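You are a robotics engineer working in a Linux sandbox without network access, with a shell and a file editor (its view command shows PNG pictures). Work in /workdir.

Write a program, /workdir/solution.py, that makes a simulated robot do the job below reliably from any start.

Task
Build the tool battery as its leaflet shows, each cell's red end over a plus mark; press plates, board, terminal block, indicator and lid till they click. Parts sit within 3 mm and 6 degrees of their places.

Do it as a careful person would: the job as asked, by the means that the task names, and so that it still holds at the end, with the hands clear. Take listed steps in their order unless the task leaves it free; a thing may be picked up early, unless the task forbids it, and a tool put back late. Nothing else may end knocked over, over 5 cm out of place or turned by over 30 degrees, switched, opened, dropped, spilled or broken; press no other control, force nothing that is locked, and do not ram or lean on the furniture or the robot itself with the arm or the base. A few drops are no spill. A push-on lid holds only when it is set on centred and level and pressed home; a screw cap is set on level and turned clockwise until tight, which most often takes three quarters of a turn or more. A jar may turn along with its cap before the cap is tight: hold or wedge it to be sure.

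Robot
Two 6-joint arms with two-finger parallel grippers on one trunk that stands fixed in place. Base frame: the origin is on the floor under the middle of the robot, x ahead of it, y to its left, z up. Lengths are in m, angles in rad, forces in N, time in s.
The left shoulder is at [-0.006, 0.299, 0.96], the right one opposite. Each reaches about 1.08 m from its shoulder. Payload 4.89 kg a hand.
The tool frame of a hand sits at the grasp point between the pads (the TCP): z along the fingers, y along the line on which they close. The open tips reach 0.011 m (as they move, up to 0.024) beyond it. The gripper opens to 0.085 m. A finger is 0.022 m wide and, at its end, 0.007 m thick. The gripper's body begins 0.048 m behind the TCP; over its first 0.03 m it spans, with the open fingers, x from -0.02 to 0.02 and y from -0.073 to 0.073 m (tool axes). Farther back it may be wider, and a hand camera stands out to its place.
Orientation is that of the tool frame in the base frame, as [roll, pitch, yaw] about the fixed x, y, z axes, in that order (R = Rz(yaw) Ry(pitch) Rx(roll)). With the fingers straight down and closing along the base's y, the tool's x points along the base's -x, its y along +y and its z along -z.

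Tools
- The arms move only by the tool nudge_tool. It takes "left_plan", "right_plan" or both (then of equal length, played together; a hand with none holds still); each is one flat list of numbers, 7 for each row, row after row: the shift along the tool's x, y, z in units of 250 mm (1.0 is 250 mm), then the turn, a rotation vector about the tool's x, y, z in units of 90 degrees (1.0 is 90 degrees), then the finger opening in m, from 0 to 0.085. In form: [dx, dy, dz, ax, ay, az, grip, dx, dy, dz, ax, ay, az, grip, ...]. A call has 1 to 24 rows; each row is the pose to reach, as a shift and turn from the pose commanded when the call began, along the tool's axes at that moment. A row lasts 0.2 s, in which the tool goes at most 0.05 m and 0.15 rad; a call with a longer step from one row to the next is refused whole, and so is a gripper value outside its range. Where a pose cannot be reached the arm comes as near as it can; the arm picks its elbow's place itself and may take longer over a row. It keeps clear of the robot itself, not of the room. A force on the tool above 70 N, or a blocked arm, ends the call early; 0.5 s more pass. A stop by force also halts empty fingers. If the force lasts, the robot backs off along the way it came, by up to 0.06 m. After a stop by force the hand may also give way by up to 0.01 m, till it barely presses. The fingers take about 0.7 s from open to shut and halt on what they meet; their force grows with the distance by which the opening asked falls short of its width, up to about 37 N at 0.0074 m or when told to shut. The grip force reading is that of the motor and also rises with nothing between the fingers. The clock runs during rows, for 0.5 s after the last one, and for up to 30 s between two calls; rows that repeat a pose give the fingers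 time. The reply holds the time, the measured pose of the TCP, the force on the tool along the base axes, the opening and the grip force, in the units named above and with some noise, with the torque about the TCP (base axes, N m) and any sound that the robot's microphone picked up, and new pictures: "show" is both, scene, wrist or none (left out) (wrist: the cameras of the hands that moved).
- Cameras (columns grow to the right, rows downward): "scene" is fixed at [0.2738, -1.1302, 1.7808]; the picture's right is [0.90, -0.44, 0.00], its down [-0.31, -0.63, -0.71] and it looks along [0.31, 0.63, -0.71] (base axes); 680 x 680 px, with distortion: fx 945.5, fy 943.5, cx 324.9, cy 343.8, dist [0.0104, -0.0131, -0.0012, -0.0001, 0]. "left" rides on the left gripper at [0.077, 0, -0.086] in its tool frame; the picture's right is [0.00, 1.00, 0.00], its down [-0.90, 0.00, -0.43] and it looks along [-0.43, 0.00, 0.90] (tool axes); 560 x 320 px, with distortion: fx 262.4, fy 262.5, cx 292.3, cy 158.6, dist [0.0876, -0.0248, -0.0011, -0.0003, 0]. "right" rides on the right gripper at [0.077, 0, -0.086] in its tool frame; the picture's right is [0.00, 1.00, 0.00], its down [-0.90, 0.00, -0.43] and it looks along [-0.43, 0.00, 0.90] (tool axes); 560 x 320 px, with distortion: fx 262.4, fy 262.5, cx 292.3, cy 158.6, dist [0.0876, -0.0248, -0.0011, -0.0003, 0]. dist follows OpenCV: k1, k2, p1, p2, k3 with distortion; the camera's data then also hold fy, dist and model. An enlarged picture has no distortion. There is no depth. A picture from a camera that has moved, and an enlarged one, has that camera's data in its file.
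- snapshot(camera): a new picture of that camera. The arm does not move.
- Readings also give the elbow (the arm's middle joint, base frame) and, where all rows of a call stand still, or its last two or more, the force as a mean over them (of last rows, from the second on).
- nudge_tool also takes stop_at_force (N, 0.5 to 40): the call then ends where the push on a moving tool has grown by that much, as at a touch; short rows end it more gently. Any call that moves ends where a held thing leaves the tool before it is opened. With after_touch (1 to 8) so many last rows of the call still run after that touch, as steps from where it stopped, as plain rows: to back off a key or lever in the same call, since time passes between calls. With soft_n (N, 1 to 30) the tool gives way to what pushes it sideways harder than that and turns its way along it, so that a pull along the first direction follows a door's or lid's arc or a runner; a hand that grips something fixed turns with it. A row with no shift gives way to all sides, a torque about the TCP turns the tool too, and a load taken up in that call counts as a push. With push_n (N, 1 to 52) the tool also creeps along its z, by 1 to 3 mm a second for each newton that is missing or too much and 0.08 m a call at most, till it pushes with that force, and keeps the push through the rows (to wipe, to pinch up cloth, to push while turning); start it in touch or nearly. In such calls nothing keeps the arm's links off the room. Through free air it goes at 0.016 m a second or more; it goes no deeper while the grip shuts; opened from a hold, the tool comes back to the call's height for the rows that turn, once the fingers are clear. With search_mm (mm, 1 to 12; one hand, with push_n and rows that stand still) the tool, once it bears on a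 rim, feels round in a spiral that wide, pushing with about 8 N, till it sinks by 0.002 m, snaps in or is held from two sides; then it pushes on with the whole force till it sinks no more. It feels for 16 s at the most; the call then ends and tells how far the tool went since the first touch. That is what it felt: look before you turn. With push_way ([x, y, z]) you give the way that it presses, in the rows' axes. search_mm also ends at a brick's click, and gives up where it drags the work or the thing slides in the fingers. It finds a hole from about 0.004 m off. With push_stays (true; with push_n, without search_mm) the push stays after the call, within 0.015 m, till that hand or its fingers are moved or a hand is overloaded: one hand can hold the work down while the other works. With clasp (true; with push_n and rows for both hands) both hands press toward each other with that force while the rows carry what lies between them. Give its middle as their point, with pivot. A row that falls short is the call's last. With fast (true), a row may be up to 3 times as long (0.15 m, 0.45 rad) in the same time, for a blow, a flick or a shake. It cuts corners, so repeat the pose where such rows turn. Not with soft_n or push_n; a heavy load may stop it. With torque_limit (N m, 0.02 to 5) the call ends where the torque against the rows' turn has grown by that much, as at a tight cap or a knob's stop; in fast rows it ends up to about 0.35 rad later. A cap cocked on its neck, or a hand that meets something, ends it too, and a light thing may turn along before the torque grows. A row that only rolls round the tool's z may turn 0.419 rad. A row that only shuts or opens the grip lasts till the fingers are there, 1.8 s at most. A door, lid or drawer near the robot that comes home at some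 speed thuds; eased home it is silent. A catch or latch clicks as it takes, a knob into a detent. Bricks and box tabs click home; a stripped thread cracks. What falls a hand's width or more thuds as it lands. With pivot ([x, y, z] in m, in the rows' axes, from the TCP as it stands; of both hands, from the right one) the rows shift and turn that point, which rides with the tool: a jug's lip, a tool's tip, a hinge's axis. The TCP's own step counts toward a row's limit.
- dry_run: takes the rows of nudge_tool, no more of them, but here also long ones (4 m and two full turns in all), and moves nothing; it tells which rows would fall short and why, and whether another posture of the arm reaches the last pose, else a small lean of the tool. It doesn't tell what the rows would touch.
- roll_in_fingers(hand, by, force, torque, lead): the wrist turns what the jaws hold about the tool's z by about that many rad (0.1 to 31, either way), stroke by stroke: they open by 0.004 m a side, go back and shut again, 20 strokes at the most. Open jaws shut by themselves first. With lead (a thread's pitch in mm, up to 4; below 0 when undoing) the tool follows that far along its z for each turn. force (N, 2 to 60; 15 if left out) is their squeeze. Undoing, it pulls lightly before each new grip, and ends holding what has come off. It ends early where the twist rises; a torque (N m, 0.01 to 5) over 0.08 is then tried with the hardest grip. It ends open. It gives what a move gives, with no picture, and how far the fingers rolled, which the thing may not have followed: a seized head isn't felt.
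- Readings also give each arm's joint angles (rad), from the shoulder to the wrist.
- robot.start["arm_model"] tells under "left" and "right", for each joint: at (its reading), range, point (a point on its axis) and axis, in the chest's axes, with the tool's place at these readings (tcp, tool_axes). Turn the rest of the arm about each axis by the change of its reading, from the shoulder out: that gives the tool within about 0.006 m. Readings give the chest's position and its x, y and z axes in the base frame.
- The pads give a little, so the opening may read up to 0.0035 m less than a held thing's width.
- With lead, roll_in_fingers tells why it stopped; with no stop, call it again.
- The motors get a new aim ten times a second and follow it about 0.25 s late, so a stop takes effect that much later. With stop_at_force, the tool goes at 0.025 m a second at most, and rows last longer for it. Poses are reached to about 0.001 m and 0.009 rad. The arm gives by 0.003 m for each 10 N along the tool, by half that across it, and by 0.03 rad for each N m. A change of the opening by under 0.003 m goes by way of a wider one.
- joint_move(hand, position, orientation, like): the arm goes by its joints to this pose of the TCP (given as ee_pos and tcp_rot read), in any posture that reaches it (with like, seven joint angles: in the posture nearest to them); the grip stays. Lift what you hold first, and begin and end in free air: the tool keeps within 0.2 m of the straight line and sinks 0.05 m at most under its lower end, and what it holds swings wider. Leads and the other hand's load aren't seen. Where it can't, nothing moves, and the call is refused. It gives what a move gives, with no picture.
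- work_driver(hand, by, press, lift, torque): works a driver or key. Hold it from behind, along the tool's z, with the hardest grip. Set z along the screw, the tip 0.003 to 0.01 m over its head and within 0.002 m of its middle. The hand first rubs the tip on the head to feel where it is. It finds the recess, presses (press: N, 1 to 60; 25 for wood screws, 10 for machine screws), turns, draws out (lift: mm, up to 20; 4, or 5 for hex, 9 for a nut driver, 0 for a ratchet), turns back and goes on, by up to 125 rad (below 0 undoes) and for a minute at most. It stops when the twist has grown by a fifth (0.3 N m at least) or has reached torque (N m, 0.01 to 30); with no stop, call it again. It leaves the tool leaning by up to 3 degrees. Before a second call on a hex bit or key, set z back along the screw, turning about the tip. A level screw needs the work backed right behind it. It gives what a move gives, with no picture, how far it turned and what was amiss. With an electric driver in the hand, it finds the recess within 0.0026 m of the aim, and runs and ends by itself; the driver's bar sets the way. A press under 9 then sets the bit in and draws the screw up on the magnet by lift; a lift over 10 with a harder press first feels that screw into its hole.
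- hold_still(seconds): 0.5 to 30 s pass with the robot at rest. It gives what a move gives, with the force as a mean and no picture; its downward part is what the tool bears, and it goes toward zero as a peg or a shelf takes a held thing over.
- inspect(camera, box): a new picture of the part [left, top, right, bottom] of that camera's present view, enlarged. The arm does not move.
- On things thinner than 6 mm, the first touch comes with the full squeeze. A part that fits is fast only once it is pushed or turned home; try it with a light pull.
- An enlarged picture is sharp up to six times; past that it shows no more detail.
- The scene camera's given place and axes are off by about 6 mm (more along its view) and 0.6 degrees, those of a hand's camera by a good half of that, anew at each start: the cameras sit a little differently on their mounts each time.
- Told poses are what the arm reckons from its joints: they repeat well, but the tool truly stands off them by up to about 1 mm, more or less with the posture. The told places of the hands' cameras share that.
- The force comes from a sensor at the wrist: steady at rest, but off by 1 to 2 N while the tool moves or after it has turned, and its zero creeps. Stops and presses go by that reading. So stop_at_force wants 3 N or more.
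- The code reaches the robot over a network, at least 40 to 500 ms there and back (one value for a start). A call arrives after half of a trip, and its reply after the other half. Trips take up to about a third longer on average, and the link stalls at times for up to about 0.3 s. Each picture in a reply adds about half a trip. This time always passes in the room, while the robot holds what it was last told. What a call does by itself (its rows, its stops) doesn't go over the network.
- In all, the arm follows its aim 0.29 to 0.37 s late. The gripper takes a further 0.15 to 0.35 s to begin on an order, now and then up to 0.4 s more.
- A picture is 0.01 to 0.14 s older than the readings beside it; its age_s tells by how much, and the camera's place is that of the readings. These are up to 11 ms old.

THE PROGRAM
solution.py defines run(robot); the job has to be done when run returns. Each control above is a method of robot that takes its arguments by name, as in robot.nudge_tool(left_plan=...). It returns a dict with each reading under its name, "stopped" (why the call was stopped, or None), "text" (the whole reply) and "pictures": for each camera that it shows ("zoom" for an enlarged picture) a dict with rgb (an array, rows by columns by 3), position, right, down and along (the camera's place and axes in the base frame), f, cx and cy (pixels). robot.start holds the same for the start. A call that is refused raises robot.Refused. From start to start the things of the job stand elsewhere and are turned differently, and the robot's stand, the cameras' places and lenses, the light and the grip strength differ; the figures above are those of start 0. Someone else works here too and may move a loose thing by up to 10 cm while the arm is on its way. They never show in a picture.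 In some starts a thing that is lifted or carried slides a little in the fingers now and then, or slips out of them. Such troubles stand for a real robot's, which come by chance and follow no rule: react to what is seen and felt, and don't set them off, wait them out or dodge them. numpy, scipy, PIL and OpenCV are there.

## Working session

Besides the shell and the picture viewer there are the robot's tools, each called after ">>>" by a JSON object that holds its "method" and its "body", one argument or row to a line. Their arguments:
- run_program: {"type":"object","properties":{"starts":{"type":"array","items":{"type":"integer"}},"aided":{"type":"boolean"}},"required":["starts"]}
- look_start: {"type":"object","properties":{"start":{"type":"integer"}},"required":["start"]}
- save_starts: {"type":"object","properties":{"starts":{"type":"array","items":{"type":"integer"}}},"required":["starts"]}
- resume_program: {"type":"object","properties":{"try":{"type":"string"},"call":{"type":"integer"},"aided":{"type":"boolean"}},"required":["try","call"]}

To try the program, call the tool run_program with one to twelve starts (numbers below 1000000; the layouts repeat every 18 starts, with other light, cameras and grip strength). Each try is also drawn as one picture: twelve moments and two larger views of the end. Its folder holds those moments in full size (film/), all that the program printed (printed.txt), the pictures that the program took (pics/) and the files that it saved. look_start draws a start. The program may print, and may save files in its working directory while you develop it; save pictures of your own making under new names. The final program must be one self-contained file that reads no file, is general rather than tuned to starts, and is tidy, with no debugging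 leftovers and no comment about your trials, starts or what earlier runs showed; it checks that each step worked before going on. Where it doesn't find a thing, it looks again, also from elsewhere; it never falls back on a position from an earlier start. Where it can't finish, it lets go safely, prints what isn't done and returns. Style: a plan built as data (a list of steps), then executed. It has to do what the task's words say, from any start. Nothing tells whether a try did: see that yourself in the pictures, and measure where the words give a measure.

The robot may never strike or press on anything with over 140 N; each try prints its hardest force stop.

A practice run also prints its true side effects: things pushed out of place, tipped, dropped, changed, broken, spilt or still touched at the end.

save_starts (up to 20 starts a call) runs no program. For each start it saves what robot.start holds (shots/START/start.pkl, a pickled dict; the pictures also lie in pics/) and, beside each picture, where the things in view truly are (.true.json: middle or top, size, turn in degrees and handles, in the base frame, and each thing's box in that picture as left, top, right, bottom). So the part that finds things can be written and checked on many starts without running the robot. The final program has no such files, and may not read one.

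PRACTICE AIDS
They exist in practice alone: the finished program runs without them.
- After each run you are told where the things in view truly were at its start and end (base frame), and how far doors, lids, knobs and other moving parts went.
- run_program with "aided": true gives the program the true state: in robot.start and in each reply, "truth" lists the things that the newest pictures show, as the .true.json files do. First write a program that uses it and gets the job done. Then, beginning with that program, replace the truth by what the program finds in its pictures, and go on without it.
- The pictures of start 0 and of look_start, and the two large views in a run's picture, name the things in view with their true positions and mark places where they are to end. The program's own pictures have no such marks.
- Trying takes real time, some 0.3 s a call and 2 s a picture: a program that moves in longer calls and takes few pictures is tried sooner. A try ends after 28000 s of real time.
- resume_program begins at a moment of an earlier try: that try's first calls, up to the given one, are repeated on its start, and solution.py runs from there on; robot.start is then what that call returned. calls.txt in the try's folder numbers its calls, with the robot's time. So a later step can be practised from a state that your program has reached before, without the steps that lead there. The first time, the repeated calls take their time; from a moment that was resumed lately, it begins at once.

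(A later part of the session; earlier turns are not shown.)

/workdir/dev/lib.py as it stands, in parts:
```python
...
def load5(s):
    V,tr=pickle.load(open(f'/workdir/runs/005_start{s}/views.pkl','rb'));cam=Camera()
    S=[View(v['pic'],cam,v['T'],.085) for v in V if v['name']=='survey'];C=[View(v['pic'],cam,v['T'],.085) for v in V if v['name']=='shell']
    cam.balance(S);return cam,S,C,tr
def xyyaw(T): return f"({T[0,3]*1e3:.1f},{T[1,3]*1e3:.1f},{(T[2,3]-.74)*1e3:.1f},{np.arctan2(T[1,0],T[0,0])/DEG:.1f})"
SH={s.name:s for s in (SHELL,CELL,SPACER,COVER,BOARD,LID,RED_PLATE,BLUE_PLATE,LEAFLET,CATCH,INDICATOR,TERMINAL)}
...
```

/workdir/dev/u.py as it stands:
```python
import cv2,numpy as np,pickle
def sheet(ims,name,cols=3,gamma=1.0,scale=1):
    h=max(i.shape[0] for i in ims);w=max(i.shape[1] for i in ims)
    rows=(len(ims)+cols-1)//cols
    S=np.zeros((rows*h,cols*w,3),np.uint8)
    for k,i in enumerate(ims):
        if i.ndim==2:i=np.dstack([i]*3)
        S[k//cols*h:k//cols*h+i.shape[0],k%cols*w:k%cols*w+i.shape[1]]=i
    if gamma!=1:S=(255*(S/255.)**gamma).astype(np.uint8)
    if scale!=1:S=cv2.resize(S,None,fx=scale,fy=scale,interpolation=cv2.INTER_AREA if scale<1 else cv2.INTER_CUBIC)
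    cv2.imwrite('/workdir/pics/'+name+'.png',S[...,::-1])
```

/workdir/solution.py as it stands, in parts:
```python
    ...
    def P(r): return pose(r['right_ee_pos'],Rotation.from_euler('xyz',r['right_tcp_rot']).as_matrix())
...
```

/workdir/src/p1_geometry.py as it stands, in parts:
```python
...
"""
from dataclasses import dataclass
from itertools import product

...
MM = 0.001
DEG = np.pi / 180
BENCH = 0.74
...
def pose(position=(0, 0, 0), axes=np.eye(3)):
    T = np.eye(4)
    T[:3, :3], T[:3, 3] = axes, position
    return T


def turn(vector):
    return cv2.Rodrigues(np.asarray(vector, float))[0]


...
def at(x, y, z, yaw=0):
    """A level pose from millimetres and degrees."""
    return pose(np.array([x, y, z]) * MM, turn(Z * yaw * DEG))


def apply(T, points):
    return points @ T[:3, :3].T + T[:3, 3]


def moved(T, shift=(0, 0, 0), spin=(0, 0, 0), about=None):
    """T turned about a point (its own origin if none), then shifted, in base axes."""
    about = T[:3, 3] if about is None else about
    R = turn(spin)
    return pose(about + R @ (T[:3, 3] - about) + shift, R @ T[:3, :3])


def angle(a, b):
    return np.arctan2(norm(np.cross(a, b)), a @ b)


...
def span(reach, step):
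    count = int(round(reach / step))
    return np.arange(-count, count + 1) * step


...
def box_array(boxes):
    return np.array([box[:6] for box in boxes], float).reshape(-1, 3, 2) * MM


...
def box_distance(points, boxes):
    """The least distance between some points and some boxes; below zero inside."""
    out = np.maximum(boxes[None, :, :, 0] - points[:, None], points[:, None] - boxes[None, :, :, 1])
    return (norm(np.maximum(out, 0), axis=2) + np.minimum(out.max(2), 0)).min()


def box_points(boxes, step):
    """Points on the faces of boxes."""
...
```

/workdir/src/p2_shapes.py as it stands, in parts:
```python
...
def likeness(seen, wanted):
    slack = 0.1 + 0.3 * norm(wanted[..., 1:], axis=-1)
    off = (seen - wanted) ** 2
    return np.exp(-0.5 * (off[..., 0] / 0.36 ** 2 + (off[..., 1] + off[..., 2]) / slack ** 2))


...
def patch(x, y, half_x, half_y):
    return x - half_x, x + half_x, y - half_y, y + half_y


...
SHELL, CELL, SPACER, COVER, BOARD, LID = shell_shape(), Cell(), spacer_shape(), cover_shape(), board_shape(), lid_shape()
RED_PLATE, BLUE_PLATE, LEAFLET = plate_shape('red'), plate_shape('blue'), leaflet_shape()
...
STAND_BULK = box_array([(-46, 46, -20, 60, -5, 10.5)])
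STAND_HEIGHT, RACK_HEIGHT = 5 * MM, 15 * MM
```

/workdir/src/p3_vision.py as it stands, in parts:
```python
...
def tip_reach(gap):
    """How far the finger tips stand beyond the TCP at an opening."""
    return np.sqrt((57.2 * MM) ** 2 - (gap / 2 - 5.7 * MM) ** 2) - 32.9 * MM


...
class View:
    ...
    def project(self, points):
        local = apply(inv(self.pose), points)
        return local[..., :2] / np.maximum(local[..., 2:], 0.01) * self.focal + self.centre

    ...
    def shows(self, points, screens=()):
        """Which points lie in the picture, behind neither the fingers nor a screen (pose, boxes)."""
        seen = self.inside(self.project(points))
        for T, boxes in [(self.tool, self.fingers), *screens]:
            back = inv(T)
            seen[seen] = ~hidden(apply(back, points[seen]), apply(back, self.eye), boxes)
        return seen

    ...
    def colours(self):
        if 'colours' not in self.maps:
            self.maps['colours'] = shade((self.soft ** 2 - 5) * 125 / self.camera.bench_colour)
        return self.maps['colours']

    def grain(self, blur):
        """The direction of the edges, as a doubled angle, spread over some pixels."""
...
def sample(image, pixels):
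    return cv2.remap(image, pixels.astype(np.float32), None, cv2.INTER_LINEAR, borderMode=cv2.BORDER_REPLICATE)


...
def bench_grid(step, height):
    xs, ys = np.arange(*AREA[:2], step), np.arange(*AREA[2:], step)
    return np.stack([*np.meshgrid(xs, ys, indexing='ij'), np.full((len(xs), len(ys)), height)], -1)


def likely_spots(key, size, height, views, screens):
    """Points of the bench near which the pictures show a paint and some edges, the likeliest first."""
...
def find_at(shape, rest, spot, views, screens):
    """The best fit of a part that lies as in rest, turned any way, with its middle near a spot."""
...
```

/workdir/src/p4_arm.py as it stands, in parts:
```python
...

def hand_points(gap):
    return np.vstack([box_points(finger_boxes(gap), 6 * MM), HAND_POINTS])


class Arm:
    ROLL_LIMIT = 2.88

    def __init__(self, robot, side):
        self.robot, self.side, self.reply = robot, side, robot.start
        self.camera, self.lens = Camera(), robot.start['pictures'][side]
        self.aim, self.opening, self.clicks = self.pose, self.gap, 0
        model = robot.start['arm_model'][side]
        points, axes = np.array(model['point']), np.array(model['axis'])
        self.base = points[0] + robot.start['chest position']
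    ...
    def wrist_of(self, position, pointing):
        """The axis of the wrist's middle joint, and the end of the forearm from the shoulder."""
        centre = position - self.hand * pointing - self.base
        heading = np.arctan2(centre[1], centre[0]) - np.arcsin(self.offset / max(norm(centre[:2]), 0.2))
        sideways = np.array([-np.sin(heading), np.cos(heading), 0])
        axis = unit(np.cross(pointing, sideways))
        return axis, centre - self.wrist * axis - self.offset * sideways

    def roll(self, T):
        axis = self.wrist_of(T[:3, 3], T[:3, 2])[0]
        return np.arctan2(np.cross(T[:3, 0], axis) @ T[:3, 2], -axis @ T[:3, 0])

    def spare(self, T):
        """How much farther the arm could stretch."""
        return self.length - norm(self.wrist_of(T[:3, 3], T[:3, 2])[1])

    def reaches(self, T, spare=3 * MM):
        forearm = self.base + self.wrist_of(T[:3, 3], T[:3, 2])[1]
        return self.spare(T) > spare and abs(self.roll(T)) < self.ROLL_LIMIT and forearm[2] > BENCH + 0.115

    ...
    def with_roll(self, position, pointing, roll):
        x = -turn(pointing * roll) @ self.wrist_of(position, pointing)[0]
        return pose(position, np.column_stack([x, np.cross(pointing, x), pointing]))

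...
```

```bash
cd /workdir && cat > src/p5_plan.py <<'EOF'
# ---------------------------------------------------------------- the plan

@dataclass(frozen=True, eq=False)
class Step:
    """One part to set in. Heights are measured up from its seat."""
    name: str
    shape: Shape
    base: Shape           # the part that it is lined up with
    seat: np.ndarray      # its pose on that part
    entry: float          # where it first meets what guides it
    release: float = 0    # where the fingers have to let go, for want of room
    clicks: bool = False


def cell_steps(layer, height, entry, release):
    """Five cells; the plus marks lie at the red plate in the first, third and fifth trough."""
    return [Step(f'{layer} cell {slot + 3}', CELL, SHELL, at(22 * slot, 0, height, 90 if slot % 2 else -90), entry, release)
            for slot in range(-2, 3)]


PLAN = [
    Step('red plate', RED_PLATE, SHELL, at(0, -35.1, 3.5), 19 * MM, clicks=True),
    Step('blue plate', BLUE_PLATE, SHELL, at(0, 35.1, 3.5, 180), 19 * MM, clicks=True),
    *cell_steps('lower', 12.6, 39 * MM, 13.5 * MM),
    Step('spacer', SPACER, SHELL, at(0, 0, 17), 26 * MM),
    *cell_steps('upper', 33.2, 18.5 * MM, 12 * MM),
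    Step('cover', COVER, SHELL, at(0, 0, 37), 6 * MM),
    Step('board', BOARD, COVER, at(-7, 0, 8), 9.5 * MM, clicks=True),
    Step('catch', CATCH, COVER, at(45, 0, 8), 9.5 * MM),
    Step('indicator', INDICATOR, BOARD, at(-26, 0, 2), 5 * MM, clicks=True),
    Step('terminal block', TERMINAL, BOARD, at(22, 0, 2), 5 * MM, clicks=True),
    Step('lid', LID, SHELL, at(0, 0, 22), 23.5 * MM, clicks=True),
]


@dataclass(frozen=True, eq=False)
class Grip:
    """A way to hold a part: the point between the finger tips, and the axis and width that they span."""
    tips: np.ndarray
    across: np.ndarray
    width: float
    cost: float

    def tool(self, side, lean):
        """The tool's pose on the part, leaning about the line on which the fingers close."""
        y = side * self.across
        z = turn(y * lean) @ -Z
        tips = self.tips + Z * 11 * MM * abs(np.sin(lean))
        return pose(tips - z * tip_reach(self.width), np.column_stack([np.cross(y, z), y, z]))


def grip(x, y, z, across, width, cost=0):
    return Grip(np.array([x, y, z]) * MM, across, width * MM, cost)


def block_grips(shape, *heights):
    return [grip(0, 0, z, axis, shape.size @ axis / MM, cost + abs(z - heights[0]) / 4)
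            for axis, cost in ((X, 0), (Y, 0.6)) for z in heights]


PLATE_GRIPS = [grip(x, 0, 24, Y, 4, abs(x) / 10) for x in (0, -12, 12, -24, 24, -36, 36)]
GRIPS = {
    RED_PLATE: PLATE_GRIPS,
    BLUE_PLATE: PLATE_GRIPS,
    CELL: [grip(x, 0, -3, Y, 18, abs(x) / 4) for x in (0, -12, 12)],
    SPACER: [grip(0, 0, 8.8, X, 25)],
    COVER: [grip(x, 0, 9.6, Y, 52, abs(x) / 8) for x in (0, -18, 15)],
    BOARD: [grip(-2, 0, 5, Y, 22)],
    CATCH: block_grips(CATCH, 11, 14),
    INDICATOR: block_grips(INDICATOR, 7, 10),
    TERMINAL: block_grips(TERMINAL, 12, 15),
    LID: [grip(1, 0, 44.6, Y, 50)],
}
# Further grips, good enough to bring a part nearer or to stand it up.
ROUGH_GRIPS = {
    RED_PLATE: [],
    BLUE_PLATE: [],
    CELL: [grip(x, 0, -3, Y, 18, 5) for x in (-26, 26)] + [grip(0, 0, -3, X, 65, 4)],
    SPACER: [grip(x, 0, 2, Y, 65, abs(x) / 15) for x in (0, -22, 22, -33, 33, -42, 42)]
    + [grip(0, y, 8.8, X, 25, 1 + abs(y) / 10) for y in (-16, 16)],
    COVER: [grip(-28, 0, 9.6, Y, 52, 4)] + [grip(-43.7, 0, 9.6, X, 2.6, 6)],
    BOARD: [grip(-2, 0, 7.5, X, 21.4, 3)],
    CATCH: block_grips(CATCH, 2.5),
    INDICATOR: block_grips(INDICATOR, 2.5),
    TERMINAL: block_grips(TERMINAL, 2.5),
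    LID: [grip(x, 0, 44.6, Y, 50, 1) for x in (-9, 19)] + [grip(5, y, 44.2, X, 59, 5) for y in (-15, 15)],
}


EOF
cat > src/p6_bench.py <<'EOF'
# ---------------------------------------------------------------- what lies where

@dataclass(eq=False)
class Part:
    shape: Shape
    pose: np.ndarray
    built: bool = False

    @property
    def middle(self):
        return apply(self.pose, self.shape.middle)

    @property
    def corners(self):
        return apply(self.pose, self.shape.corners)

    @property
    def top(self):
        return self.corners[:, 2].max()

    @property
    def bottom(self):
        return self.corners[:, 2].min()

    @property
    def bulk(self):
        return LEAFLET_BULK if self.shape is LEAFLET else self.shape.solids


STOCK = {LEAFLET: 1, SHELL: 1, LID: 1, COVER: 1, RED_PLATE: 1, BLUE_PLATE: 1, SPACER: 1, BOARD: 1,
         CELL: 10, CATCH: 1, TERMINAL: 1, INDICATOR: 1}
PLATES, BLOCKS = (RED_PLATE, BLUE_PLATE), (CATCH, INDICATOR, TERMINAL)


def rest_of(shape):
    height = {RED_PLATE: STAND_HEIGHT, BLUE_PLATE: STAND_HEIGHT, CELL: RACK_HEIGHT}.get(shape, 0)
    return LEAFLET_REST if shape is LEAFLET else pose(Z * height)


def lying(shape, spin=(0, 0, 0)):
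    """The pose of a part that is turned so and lies at height zero."""
    T = pose(axes=turn(spin))
    return moved(T, -Z * apply(T, shape.corners)[:, 2].min())


class Bench:
    def __init__(self):
        self.parts, self.height = [], BENCH

    def part(self, shape):
        return next(part for part in self.parts if part.shape is shape)

    @property
    def pack(self):
        return [part for part in self.parts if part.built]

    def shift_pack(self, member, T):
        change = T @ inv(member.pose)
        for part in self.pack:
            part.pose = change @ part.pose

    def screens(self, but=None):
        screens = [(part.pose, part.bulk) for part in self.parts
                   if part is not but and (but is None or norm(part.middle - but.middle) < 0.2)]
        if but and but.shape in PLATES and not but.built:
            screens.append((but.pose, STAND_BULK))
        return screens

    def clearance(self, T, points, but=None):
        """How far some points that ride with T stay from the bench and the parts."""
        points = apply(T, points)
        near = [part for part in self.parts
                if part is not but and (part.shape is LEAFLET or norm(part.middle - T[:3, 3]) < 0.15 + part.shape.radius)]
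        return min([points[:, 2].min() - self.height] + [box_distance(apply(inv(part.pose), points), part.bulk) for part in near])

    def find(self, shape, views):
        rest = moved(rest_of(shape), Z * self.height)
        wanted = STOCK[shape] - sum(part.shape is shape for part in self.parts)
        screens, found = self.screens(), []
        size = min(np.sort(shape.size)[1] / 2.2, shape.radius / 3)
        for spot in likely_spots(shape.key, size, apply(rest, shape.middle)[2], views, screens)[:wanted + 8] if wanted else ():
            found.append(find_at(shape, rest, spot, views, screens))
            if wanted == 1 and found[-1][0] > 0.64:
                break
        for score, T in sorted(found, key=lambda item: -item[0]):
            part = Part(shape, T)
            if wanted and score > 0.47 and all(norm(part.middle - other.middle) > 0.014 for other in self.parts):
                self.parts.append(part)
                wanted -= 1

    def free_places(self, shape, rests, views, near):
        """Poses in which a part would lie on bare bench, the best first."""
        step = 4 * MM
        grid = bench_grid(step, self.height)
        votes = np.zeros(grid.shape[:2])
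        for view in views:
            busy = cv2.GaussianBlur(norm(view.grain(0), axis=2), (0, 0), 1.2)
            bare = (busy < 0.3) & (likeness(view.colours(), np.array(PAINT['bench'])) > 0.35)
            seen = view.shows(grid.reshape(-1, 3), self.screens()).reshape(votes.shape)
            votes += (sample(bare.astype(np.float32), view.project(grid)) - 0.6) * seen
        middles = np.array([part.middle for part in self.parts if part.shape is not LEAFLET])
        among = ((grid > [0.6, -0.68, 0]) & (grid < [1, 0.12, 1])).all(-1)
        room = cv2.distanceTransform(((votes > 0) & among).astype(np.uint8), cv2.DIST_L2, 5) * step
        spots, places = grid[::3, ::3][room[::3, ::3] > 0.02], []
        for rest, yaw in product(rests, np.arange(0, 360, 15) * DEG):
            T = moved(rest, -apply(rest, shape.middle) * [1, 1, 0], Z * yaw, apply(rest, shape.middle))
            cells = (spots[:, None] + apply(T, box_points(shape.bounds, 0.016)) - grid[0, 0]) / step
            margin = sample(room, cells[..., 1::-1]).min(1)
            cost = 0.04 * norm(spots - near, axis=1) - np.minimum(margin, 0.022)
            places += [(cost[k], moved(T, spots[k])) for k in np.flatnonzero(margin > 9 * MM)]
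        self.room = room
        return [T for _, T in sorted(places, key=lambda item: item[0])]


# ---------------------------------------------------------------- choosing a hold

@dataclass(eq=False)
class Hold:
    """The tool's pose on a part, the width held, how wide the fingers come in, and the part's goal."""
    tool: np.ndarray
    width: float
    opening: float
    goal: np.ndarray


def workable(arm, T, lift):
    return T[2, 2] < -0.62 and arm.reaches(T) and arm.reaches(moved(T, Z * lift))


def holds(arm, bench, part, grips, leans):
    """The ways in which the arm can take a part as it lies, the best first."""
    options, up = [], part.pose[2, :3]
    for g, side, lean in product(grips, (1, -1), leans):
        tool = g.tool(side, lean)
        lowest = (tool[:3, 3] + tool[:3, 2] * tip_reach(g.width)) @ up - 11 * MM * abs(tool[:3, 0] @ up)
        if up[2] < 0.7:
            tool = moved(tool, up * max(0, (part.shape.corners @ up).min() + 2.5 * MM - lowest))
        T = part.pose @ tool
        if workable(arm, T, 12 * MM):
            options.append((g.cost + angle(T[:3, 2], -Z) / (3 * DEG) + 0.1 * abs(arm.roll(T)), tool, g.width))
    options.sort(key=lambda item: item[0])
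    for play, margin in ((10 * MM, 1.8 * MM), (5 * MM, 0.3 * MM)):
        for _, tool, width in options:
            if bench.clearance(part.pose @ tool, hand_points(width + play), part) > margin:
                yield tool, width, width + play


def hold_for_seat(arm, bench, part, step):
    """A hold by which the part can go straight to its seat, or None."""
    seat = bench.part(step.base).pose @ step.seat
    seats = [seat, seat @ at(0, 0, 0, 180)][:1 + part.shape.two_way]
    leans = span(28 if part.shape in PLATES else 8, 4) * DEG
    for tool, width, opening in holds(arm, bench, part, GRIPS[part.shape], leans):
        for goal in sorted(seats, key=lambda goal: abs(arm.roll(goal @ tool))):
            T = moved(goal @ tool, Z * step.release)
            if workable(arm, T, step.entry + 4 * MM) and bench.clearance(T, hand_points(width + 3 * MM), part) > 0.3 * MM:
                return Hold(tool, width, opening, goal)
    return None


def hold_for_place(arm, bench, part, step, places):
    """A hold that takes the part to one of the places, from where it is easier to set in, or None."""
    leans = span(48 if part.pose[2, 2] > 0.7 else 180, 4) * DEG
    options = list(islice(holds(arm, bench, part, GRIPS[part.shape] + ROUGH_GRIPS[part.shape], leans), 120))
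    for goal in places if options else ():
        there = Part(part.shape, goal)
        if arm.spare(arm.with_roll(there.middle + Z * 0.03, -Z, 0)) < 0.02:
            continue
        for tool, width, opening in options:
            T = goal @ tool
            if workable(arm, T, 0.03) and bench.clearance(T, hand_points(opening), part) > 1.8 * MM:
                return Hold(tool, width, opening, goal)
    return None


EOF
sed -i 's/from itertools import product/from itertools import islice, product/' src/p1_geometry.py
mv src/p6_job.py dev/old_job.py
cat > dev/t6.py <<'EOF'
from lib import *
import json
class R: pass
def arm_for(s):
    r=R();r.start=pickle.load(open(f'/workdir/shots/{s%18}/start.pkl','rb'));return Arm(r,'right')
ims=[]
for s in (18,20,23,25,27,30,31,33,34):
    cam,S,C,tr=load5(s);cam.error=pickle.load(open(f'err{s}.pkl','rb'));arm=arm_for(s)
    b=Bench();b.parts=[Part(SH[n],T) for n,T in pickle.load(open(f'items{s}.pkl','rb'))];b.part(SHELL).built=True
    line=f'{s}: '
    for step in PLAN:
        part=next(p for p in b.parts if p.shape is step.shape and not p.built);t=time.time()
        h=hold_for_seat(arm,b,part,step)
        if h is None:
            pl=b.free_places(part.shape,[lying(part.shape)],S,part.middle)
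            h=hold_for_place(arm,b,part,step,pl)
            line+=f'\n   {step.name} fetch {xyyaw(part.pose)} n{len(pl)} '+('NONE' if h is None else f'lean {angle((part.pose@h.tool)[:3,2],-Z)/DEG:.0f} w{h.width*1e3:.0f} to {xyyaw(h.goal)}')+f' {time.time()-t:.1f}s '
            if h:
                part.pose=h.goal;h=hold_for_seat(arm,b,part,step)
                if h is None: line+='NO SEAT HOLD'
        if h and angle(h.tool[:3,2],-Z)>.01: line+=f'[{step.name} lean {angle(h.tool[:3,2],-Z)/DEG:.0f} x{h.tool[0,3]*1e3:.0f}]'
        part.pose=b.part(step.base).pose@step.seat;part.built=True
    print(line,flush=True)
    if hasattr(b,'room'): ims.append(np.clip((b.room>0)*60+b.room*3000,0,255).astype(np.uint8)[::-1,::-1])
sheet(ims,'sv',3,scale=1.5)
EOF
cd dev && python3 t6.py
```

```text
18: 
   spacer fetch (1032.1,59.6,0.0,15.9) n56 lean 36 w65 to (796.0,-304.0,0.0,0.0) 0.4s [upper cell 2 lean 8 x3]
   upper cell 4 fetch (658.7,-458.1,15.0,171.1) n6018 lean 0 w18 to (688.0,-364.0,8.7,165.0) 0.9s NO SEAT HOLD
20: [blue plate lean 4 x2]
   spacer fetch (1043.5,27.9,0.0,163.3) n4 NONE 0.3s 
23: 
   spacer fetch (961.0,93.3,0.0,44.1) n46 lean 24 w65 to (700.0,-220.0,0.0,90.0) 0.5s 
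25: 
   lid fetch (1006.1,-526.4,0.0,-90.8) n6 NONE 0.4s 
27: 
   spacer fetch (994.3,-517.0,0.0,0.8) n1144 lean 4 w65 to (880.0,-196.0,0.0,0.0) 1.2s 
30: 
   spacer fetch (948.9,61.9,0.0,151.5) n6 lean 28 w25 to (640.0,-496.0,0.0,90.0) 0.5s 
31: [lower cell 5 lean 4 x2]
   spacer fetch (1013.8,-14.0,0.0,78.9) n18 lean 32 w25 to (748.0,-604.0,0.0,105.0) 0.4s [upper cell 5 lean 4 x2]
   catch fetch (1018.3,-257.6,0.0,66.0) n5368 lean 16 w14 to (892.0,-340.0,0.0,0.0) 4.7s [catch lean 4 x-2]
   indicator fetch (1044.4,-327.4,0.0,81.5) n5902 lean 16 w10 to (892.0,-340.0,0.0,0.0) 1.5s 
33: 
   spacer fetch (923.5,67.5,0.0,159.2) n542 lean 24 w25 to (916.0,-148.0,0.0,60.0) 0.6s 
34: 
   spacer fetch (1035.8,-3.9,0.0,169.8) n262 lean 36 w65 to (772.0,-568.0,0.0,90.0) 0.4s 
   upper cell 2 fetch (658.8,-406.7,15.0,174.9) n5088 lean 0 w65 to (664.0,-340.0,8.7,0.0) 1.4s 
```

View /workdir/pics/sv.png

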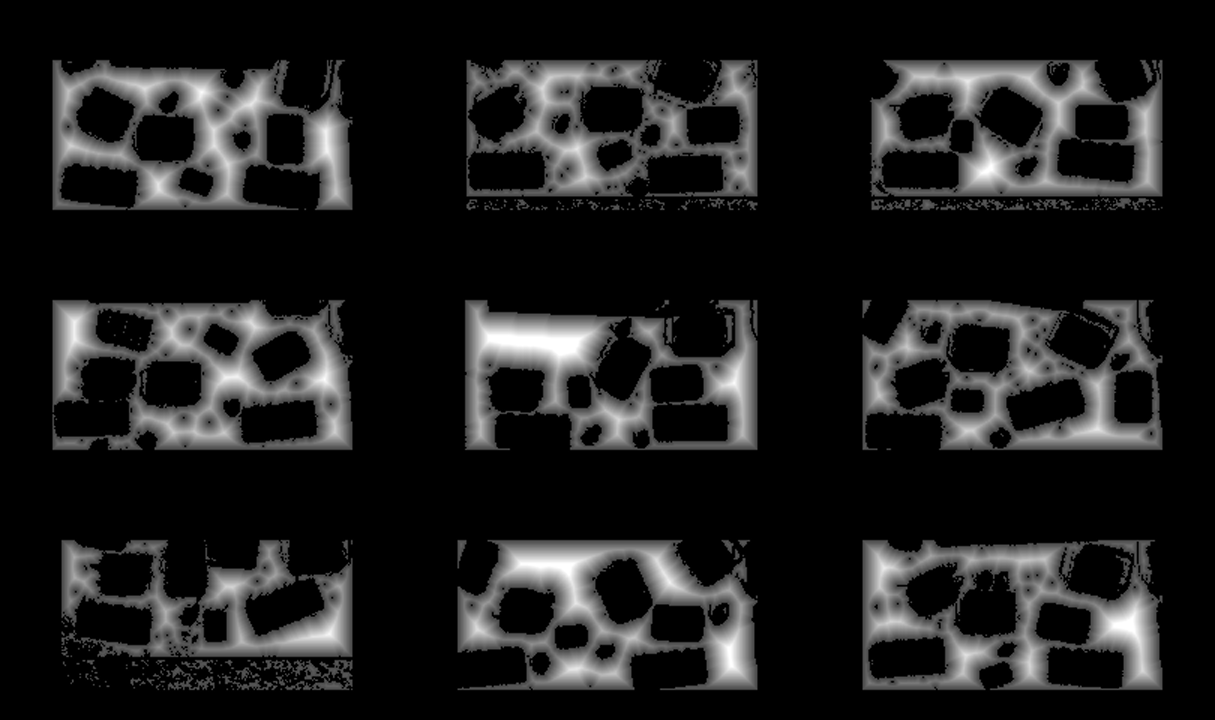

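```bash
cd /workdir/dev && cat > t7.py <<'EOF'
from lib import *
ims=[]
for s in (33,27):
    cam,S,C,tr=load5(s);cam.error=pickle.load(open(f'err{s}.pkl','rb'))
    it=pickle.load(open(f'items{s}.pkl','rb'))
    cells=sorted([T for n,T in it if n=='cell'],key=lambda T:T[1,3])
    for T,z in ((cells[2],-.007),(dict(it)['red plate'],0)):
        g=np.stack([*np.meshgrid(span(.125,.0005),span(.125,.0005)[::-1]),np.full((501,501),z)],-1)
        v=max(S,key=lambda v:v.shows(apply(T,g[::25,::25].reshape(-1,3))).sum())
        im=sample(v.rgb,v.project(apply(T,g))).copy()
        im[10::40,10::40]=255;im[11::40,10::40]=255;im[10::40,11::40]=255;im[248:253,248:253]=(255,255,0)
        ims.append(im)
sheet(ims,'sv',4,gamma=.8,scale=.85)
EOF
python3 t7.py
```

```text
(no output)
```

View /workdir/pics/sv.png

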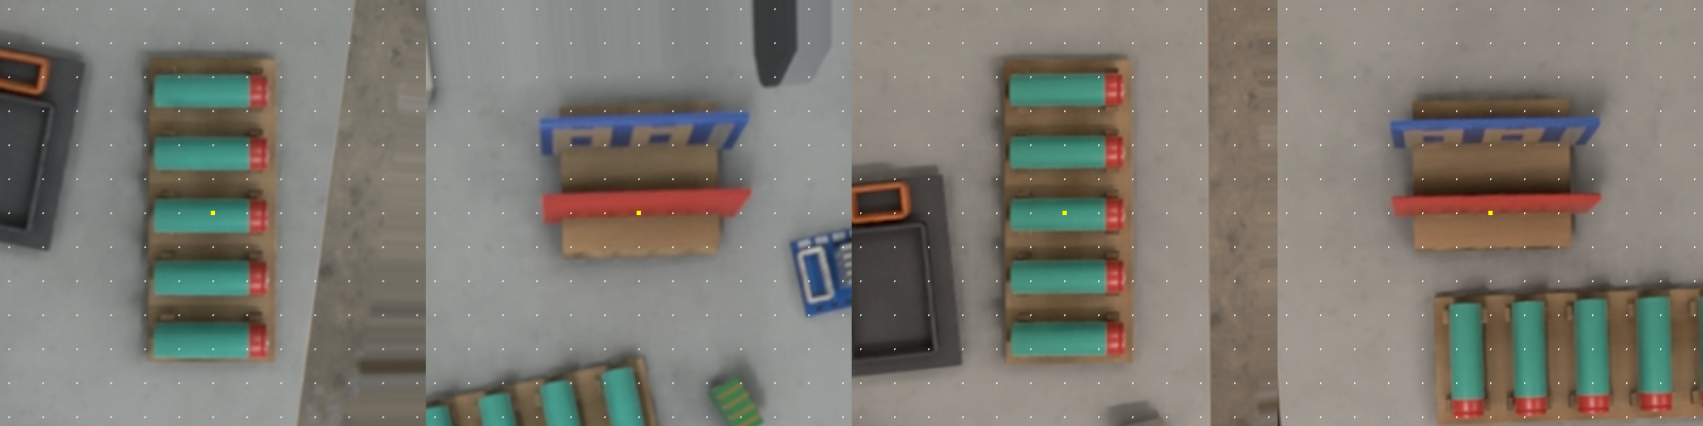

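```bash
cd /workdir && python3 - <<'EOF'
s=open('src/p6_bench.py').read()
a=s.index("    def free_places");b=s.index("# ---------------------------------------------------------------- choosing")
s=s[:a]+'''    def take_stock(self):
        """Notes the racks and the stand under the parts, and the stretch of bench that the parts span."""
        self.fixtures = [(part.pose, HOLDERS[part.shape]) for part in self.parts if part.shape in HOLDERS]
        corners = np.vstack([part.corners for part in self.parts if part.shape is not LEAFLET])
        self.extent = np.stack([corners.min(0), corners.max(0)])

    def free_places(self, part, rests):
        """Poses in which a part would lie on bare bench, the best first."""
        step = 3 * MM
        grid = bench_grid(step, self.height)
        bare = ((grid > self.extent[0] - 0.012) & (grid < self.extent[1] + 0.012))[..., :2].all(-1).astype(np.uint8)
        for T, boxes in self.fixtures + [(other.pose, other.bulk) for other in self.parts if other is not part]:
            cells = (apply(T, box_points(boxes, 1)) - grid[0, 0]) / step
            cv2.fillConvexPoly(bare, cv2.convexHull(np.round(cells[:, 1::-1]).astype(np.int32)), 0)
        room = cv2.distanceTransform(bare, cv2.DIST_L2, 5) * step
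        every = 3 if part.shape.radius > 0.05 else 7
        spots, places = grid[::every, ::every][room[::every, ::every] > 0.025], []
        for rest, yaw in product(rests, np.arange(0, 360, 15) * DEG):
            middle = apply(rest, part.shape.middle)
            T = moved(rest, -middle * [1, 1, 0], Z * yaw, middle)
            cells = (spots[:, None] + apply(T, box_points(part.shape.bounds, 0.016)) - grid[0, 0]) / step
            margin = sample(room, cells[..., 1::-1]).min(1)
            cost = 0.03 * norm(spots - (part.middle + self.part(SHELL).middle) / 2, axis=1) - np.minimum(margin, 0.025)
            places += [(cost[k], moved(T, spots[k])) for k in np.flatnonzero(margin > 7 * MM)]
        return [T for _, T in sorted(places, key=lambda item: item[0])]


'''+s[b:]
s=s.replace("self.parts, self.height = [], BENCH","self.parts, self.fixtures, self.height, self.extent = [], [], BENCH, None")
s=s.replace("PLATES, BLOCKS =","HOLDERS = {CELL: RACK_BULK, RED_PLATE: STAND_BULK, BLUE_PLATE: STAND_BULK}\nPLATES, BLOCKS =")
a=s.index("        near = [part for part in self.parts");b=s.index("    def find(self")
s=s[:a]+'''        near = [(part.pose, part.bulk) for part in self.parts
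                if part is not but and (part.shape is LEAFLET or norm(part.middle - T[:3, 3]) < 0.15 + part.shape.radius)]
        near += [(P, boxes) for P, boxes in self.fixtures if norm(P[:3, 3] - T[:3, 3]) < 0.12]
        return min([points[:, 2].min() - self.height] + [box_distance(apply(inv(P), points), boxes) for P, boxes in near])

'''+s[b:]
s=s.replace("span(28 if part.shape in PLATES else 8, 4)","span(8 if part.shape is CELL else most, 4)").replace("def hold_for_seat(arm, bench, part, step):","def hold_for_seat(arm, bench, part, step, most=28):")
s=s.replace('''    seat = bench.part(step.base).pose @ step.seat
''','''    if part.pose[2, 2] < 0.7:
        return None
    seat = bench.part(step.base).pose @ step.seat
''')
a=s.index("    for goal in places if options");
s=s[:a]+'''    here, places = part.pose, bench.free_places(part, better_rests(part)) if options else []
    for most, goal in product((0, 28), places[:1500]):
        if most == 0 and arm.spare(arm.with_roll(goal[:3, 3] + Z * 0.08, -Z, 0)) < 0.01:
            continue
        for tool, width, opening in options:
            T = goal @ tool
            if workable(arm, T, 0.03) and bench.clearance(T, hand_points(opening), part) > 1.8 * MM:
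                part.pose = goal
                onward = goal[2, 2] < 0.7 or hold_for_seat(arm, bench, part, step, most)
                part.pose = here
                if onward:
                    return Hold(tool, width, opening, goal)
                break
    return None


'''
s=s.replace("def hold_for_place(arm, bench, part, step, places):","def hold_for_place(arm, bench, part, step):").replace("to one of the places, from","to a free place, from")
s=s.replace('''class Bench:''','''def rests_of(shape):
    """The ways in which a part may lie on the bench."""
    spins = (X, -X, Y, -Y, 2 * X) if shape in BLOCKS else (X, -X) if shape in PLATES else ()
    return [lying(shape)] + [lying(shape, spin * 90 * DEG) for spin in spins]


def better_rests(part):
    """Upright, or a quarter turn nearer to it."""
    return [rest for rest in rests_of(part.shape) if abs(rest[2, 2] - min(1, part.pose[2, 2] + 1)) < 0.5]


class Bench:''')
open('src/p6_bench.py','w').write(s)
s=open('src/p2_shapes.py').read()
s=s.replace("STAND_HEIGHT, RACK","RACK_BULK = box_array([(-37, 37, -18, 18, -15, -9)] + [(*patch(x, y, 4, 2), -9, -2) for x in (-26, 26) for y in (-11, 11)])\nSTAND_HEIGHT, RACK")
open('src/p2_shapes.py','w').write(s)
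s=open('src/p4_arm.py').read()
s=s.replace("ROLL_LIMIT = 2.88","ROLL_LIMIT = 2.91").replace("def hand_points","@lru_cache(None)\ndef hand_points")
open('src/p4_arm.py','w').write(s)
s=open('src/p1_geometry.py').read()
s=s.replace("from dataclasses import dataclass\n","from dataclasses import dataclass, replace\nfrom functools import lru_cache\n")
s=s.replace('''    out = np.maximum(boxes[None''','''    near = 0.03
    points = points[((points > boxes[:, :, 0].min(0) - near) & (points < boxes[:, :, 1].max(0) + near)).all(1)]
    out = np.maximum(boxes[None''').replace("np.minimum(out.max(2), 0)).min()","np.minimum(out.max(2), 0)).min(initial=near)").replace("some boxes; below zero inside","some boxes, up to 3 cm; below zero inside")
open('src/p1_geometry.py','w').write(s)
EOF
cat > dev/t6.py <<'EOF'
from lib import *
class R: pass
def arm_for(s):
    r=R();r.start=pickle.load(open(f'/workdir/shots/{s%18}/start.pkl','rb'));return Arm(r,'right')
for s in (18,20,23,25,27,30,31,33,34):
    arm=arm_for(s)
    b=Bench();b.parts=[Part(SH[n],T) for n,T in pickle.load(open(f'items{s}.pkl','rb'))];b.part(SHELL).built=True;b.take_stock()
    line=f'{s}: '
    for step in PLAN:
        c=[p for p in b.parts if p.shape is step.shape and not p.built];t=time.time()
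        flip=replace(step,seat=step.seat@at(0,0,0,180))
        part=min(c,key=lambda p:(not hold_for_seat(arm,b,p,step),bool(hold_for_seat(arm,b,p,flip))))
        h=hold_for_seat(arm,b,part,step)
        if h is None:
            h=hold_for_place(arm,b,part,step)
            line+=f'\n   {step.name} fetch {xyyaw(part.pose)} '+('NONE' if h is None else f'lean {angle((part.pose@h.tool)[:3,2],-Z)/DEG:.0f} w{h.width*1e3:.0f} to {xyyaw(h.goal)}')+f' {time.time()-t:.1f}s '
            if h:
                part.pose=h.goal;h=hold_for_seat(arm,b,part,step)
                if h is None: line+='NO SEAT HOLD'
        if h and angle(h.tool[:3,2],-Z)>.01: line+=f'[{step.name} lean {angle(h.tool[:3,2],-Z)/DEG:.0f} x{h.tool[0,3]*1e3:.0f} w{h.width*1e3:.0f}]'
        part.pose=b.part(step.base).pose@step.seat;part.built=True
    print(line,flush=True)
EOF
cd dev && time python3 t6.py
```

```text
18: 
   spacer fetch (1032.1,59.6,0.0,15.9) lean 36 w65 to (889.0,-271.0,0.0,30.0) 0.3s 
20: [blue plate lean 4 x2 w4]
   spacer fetch (1043.5,27.9,0.0,163.3) NONE 0.1s 
23: 
   spacer fetch (961.0,93.3,0.0,44.1) lean 24 w65 to (925.0,-136.0,0.0,15.0) 0.3s 
25: 
   lid fetch (1006.1,-526.4,0.0,-90.8) lean 8 w59 to (889.0,-361.0,0.0,0.0) 0.5s 
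27: 
   spacer fetch (994.3,-517.0,0.0,0.8) lean 4 w65 to (898.0,-208.0,0.0,90.0) 0.4s 
30: [spacer lean 28 x0 w25]
31: [lower cell 5 lean 4 x2 w18]
   spacer fetch (1013.8,-14.0,0.0,78.9) lean 32 w25 to (871.0,-352.0,0.0,90.0) 0.2s [upper cell 5 lean 4 x2 w18][catch lean 16 x0 w14][indicator lean 16 x0 w10]
33: [spacer lean 24 x0 w25]
34: 
   spacer fetch (1035.8,-3.9,0.0,169.8) lean 36 w65 to (898.0,-316.0,0.0,-150.0) 0.2s 
real	0m25.525s
user	0m25.619s
sys	0m0.133s
```

```bash
cd /workdir/dev && cat > t8.py <<'EOF'
from lib import *
class R: pass
def arm_for(s,side='right'):
    r=R();r.start=pickle.load(open(f'/workdir/shots/{s%18}/start.pkl','rb'));return Arm(r,side)
s=20
arm=arm_for(s)
b=Bench();b.parts=[Part(SH[n],T) for n,T in pickle.load(open(f'items{s}.pkl','rb'))];b.part(SHELL).built=True;b.take_stock()
part=b.part(SPACER)
print(b.extent,len(b.free_places(part,better_rests(part))))
for p in b.parts:
    if p.shape is not CELL: print(p.shape.name,xyyaw(p.pose))
for a in (arm,arm_for(s,'left')):
  for g,side,lean in product(GRIPS[SPACER]+ROUGH_GRIPS[SPACER],(1,-1),span(48,4)*DEG):
    T=part.pose@g.tool(side,lean)
    if a.spare(T)>0 and (a is arm or workable(a,T,.012)): print(a.side,g.tips*1e3,g.width,side,round(lean/DEG),'spare %.3f roll %.2f fore %.3f'%(a.spare(T),a.roll(T),(a.base+a.wrist_of(T[:3,3],T[:3,2])[1])[2]-BENCH),'clear %.4f'%b.clearance(T,hand_points(g.width+.01),part))
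EOF
python3 t8.py | cut -c1-100 | head -70
```

```text
[[ 0.64246156 -0.621557    0.74      ]
 [ 1.1069613   0.07529801  0.793     ]] 4934
leaflet (1026.7,-262.2,5.0,-90.1)
shell (859.7,-295.1,0.0,-89.8)
lid (951.5,-487.1,0.0,-111.2)
cover (823.5,-563.1,0.0,-86.6)
red plate (834.2,2.1,5.0,-56.9)
blue plate (866.5,21.8,5.0,121.3)
spacer (1043.5,27.9,0.0,163.3)
board (743.9,-301.2,0.0,-65.4)
catch (791.0,-395.8,0.0,111.5)
terminal block (650.9,-364.6,0.0,-5.7)
indicator (822.2,-160.8,0.0,63.4)
left [0. 0. 2.] 0.065 -1 -44 spare 0.015 roll 0.03 fore 0.127 clear 0.0020
left [0. 0. 2.] 0.065 -1 -40 spare 0.008 roll 0.04 fore 0.144 clear 0.0043
left [22.  0.  2.] 0.065 -1 -44 spare 0.037 roll 0.04 fore 0.127 clear 0.0020
left [22.  0.  2.] 0.065 -1 -40 spare 0.030 roll 0.04 fore 0.144 clear 0.0043
left [22.  0.  2.] 0.065 -1 -36 spare 0.021 roll 0.04 fore 0.160 clear 0.0044
left [22.  0.  2.] 0.065 -1 -32 spare 0.011 roll 0.04 fore 0.175 clear 0.0045
left [33.  0.  2.] 0.065 -1 -44 spare 0.048 roll 0.04 fore 0.127 clear 0.0008
left [33.  0.  2.] 0.065 -1 -40 spare 0.041 roll 0.04 fore 0.144 clear 0.0020
left [33.  0.  2.] 0.065 -1 -36 spare 0.032 roll 0.04 fore 0.160 clear 0.0044
left [33.  0.  2.] 0.065 -1 -32 spare 0.022 roll 0.04 fore 0.175 clear 0.0045
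left [33.  0.  2.] 0.065 -1 -28 spare 0.010 roll 0.04 fore 0.190 clear 0.0046
left [42.  0.  2.] 0.065 -1 -44 spare 0.057 roll 0.04 fore 0.127 clear 0.0007
left [42.  0.  2.] 0.065 -1 -40 spare 0.050 roll 0.04 fore 0.144 clear 0.0006
left [42.  0.  2.] 0.065 -1 -36 spare 0.041 roll 0.04 fore 0.160 clear 0.0028
left [42.  0.  2.] 0.065 -1 -32 spare 0.031 roll 0.04 fore 0.175 clear 0.0045
left [42.  0.  2.] 0.065 -1 -28 spare 0.019 roll 0.04 fore 0.190 clear 0.0046
left [42.  0.  2.] 0.065 -1 -24 spare 0.006 roll 0.04 fore 0.203 clear 0.0047
```

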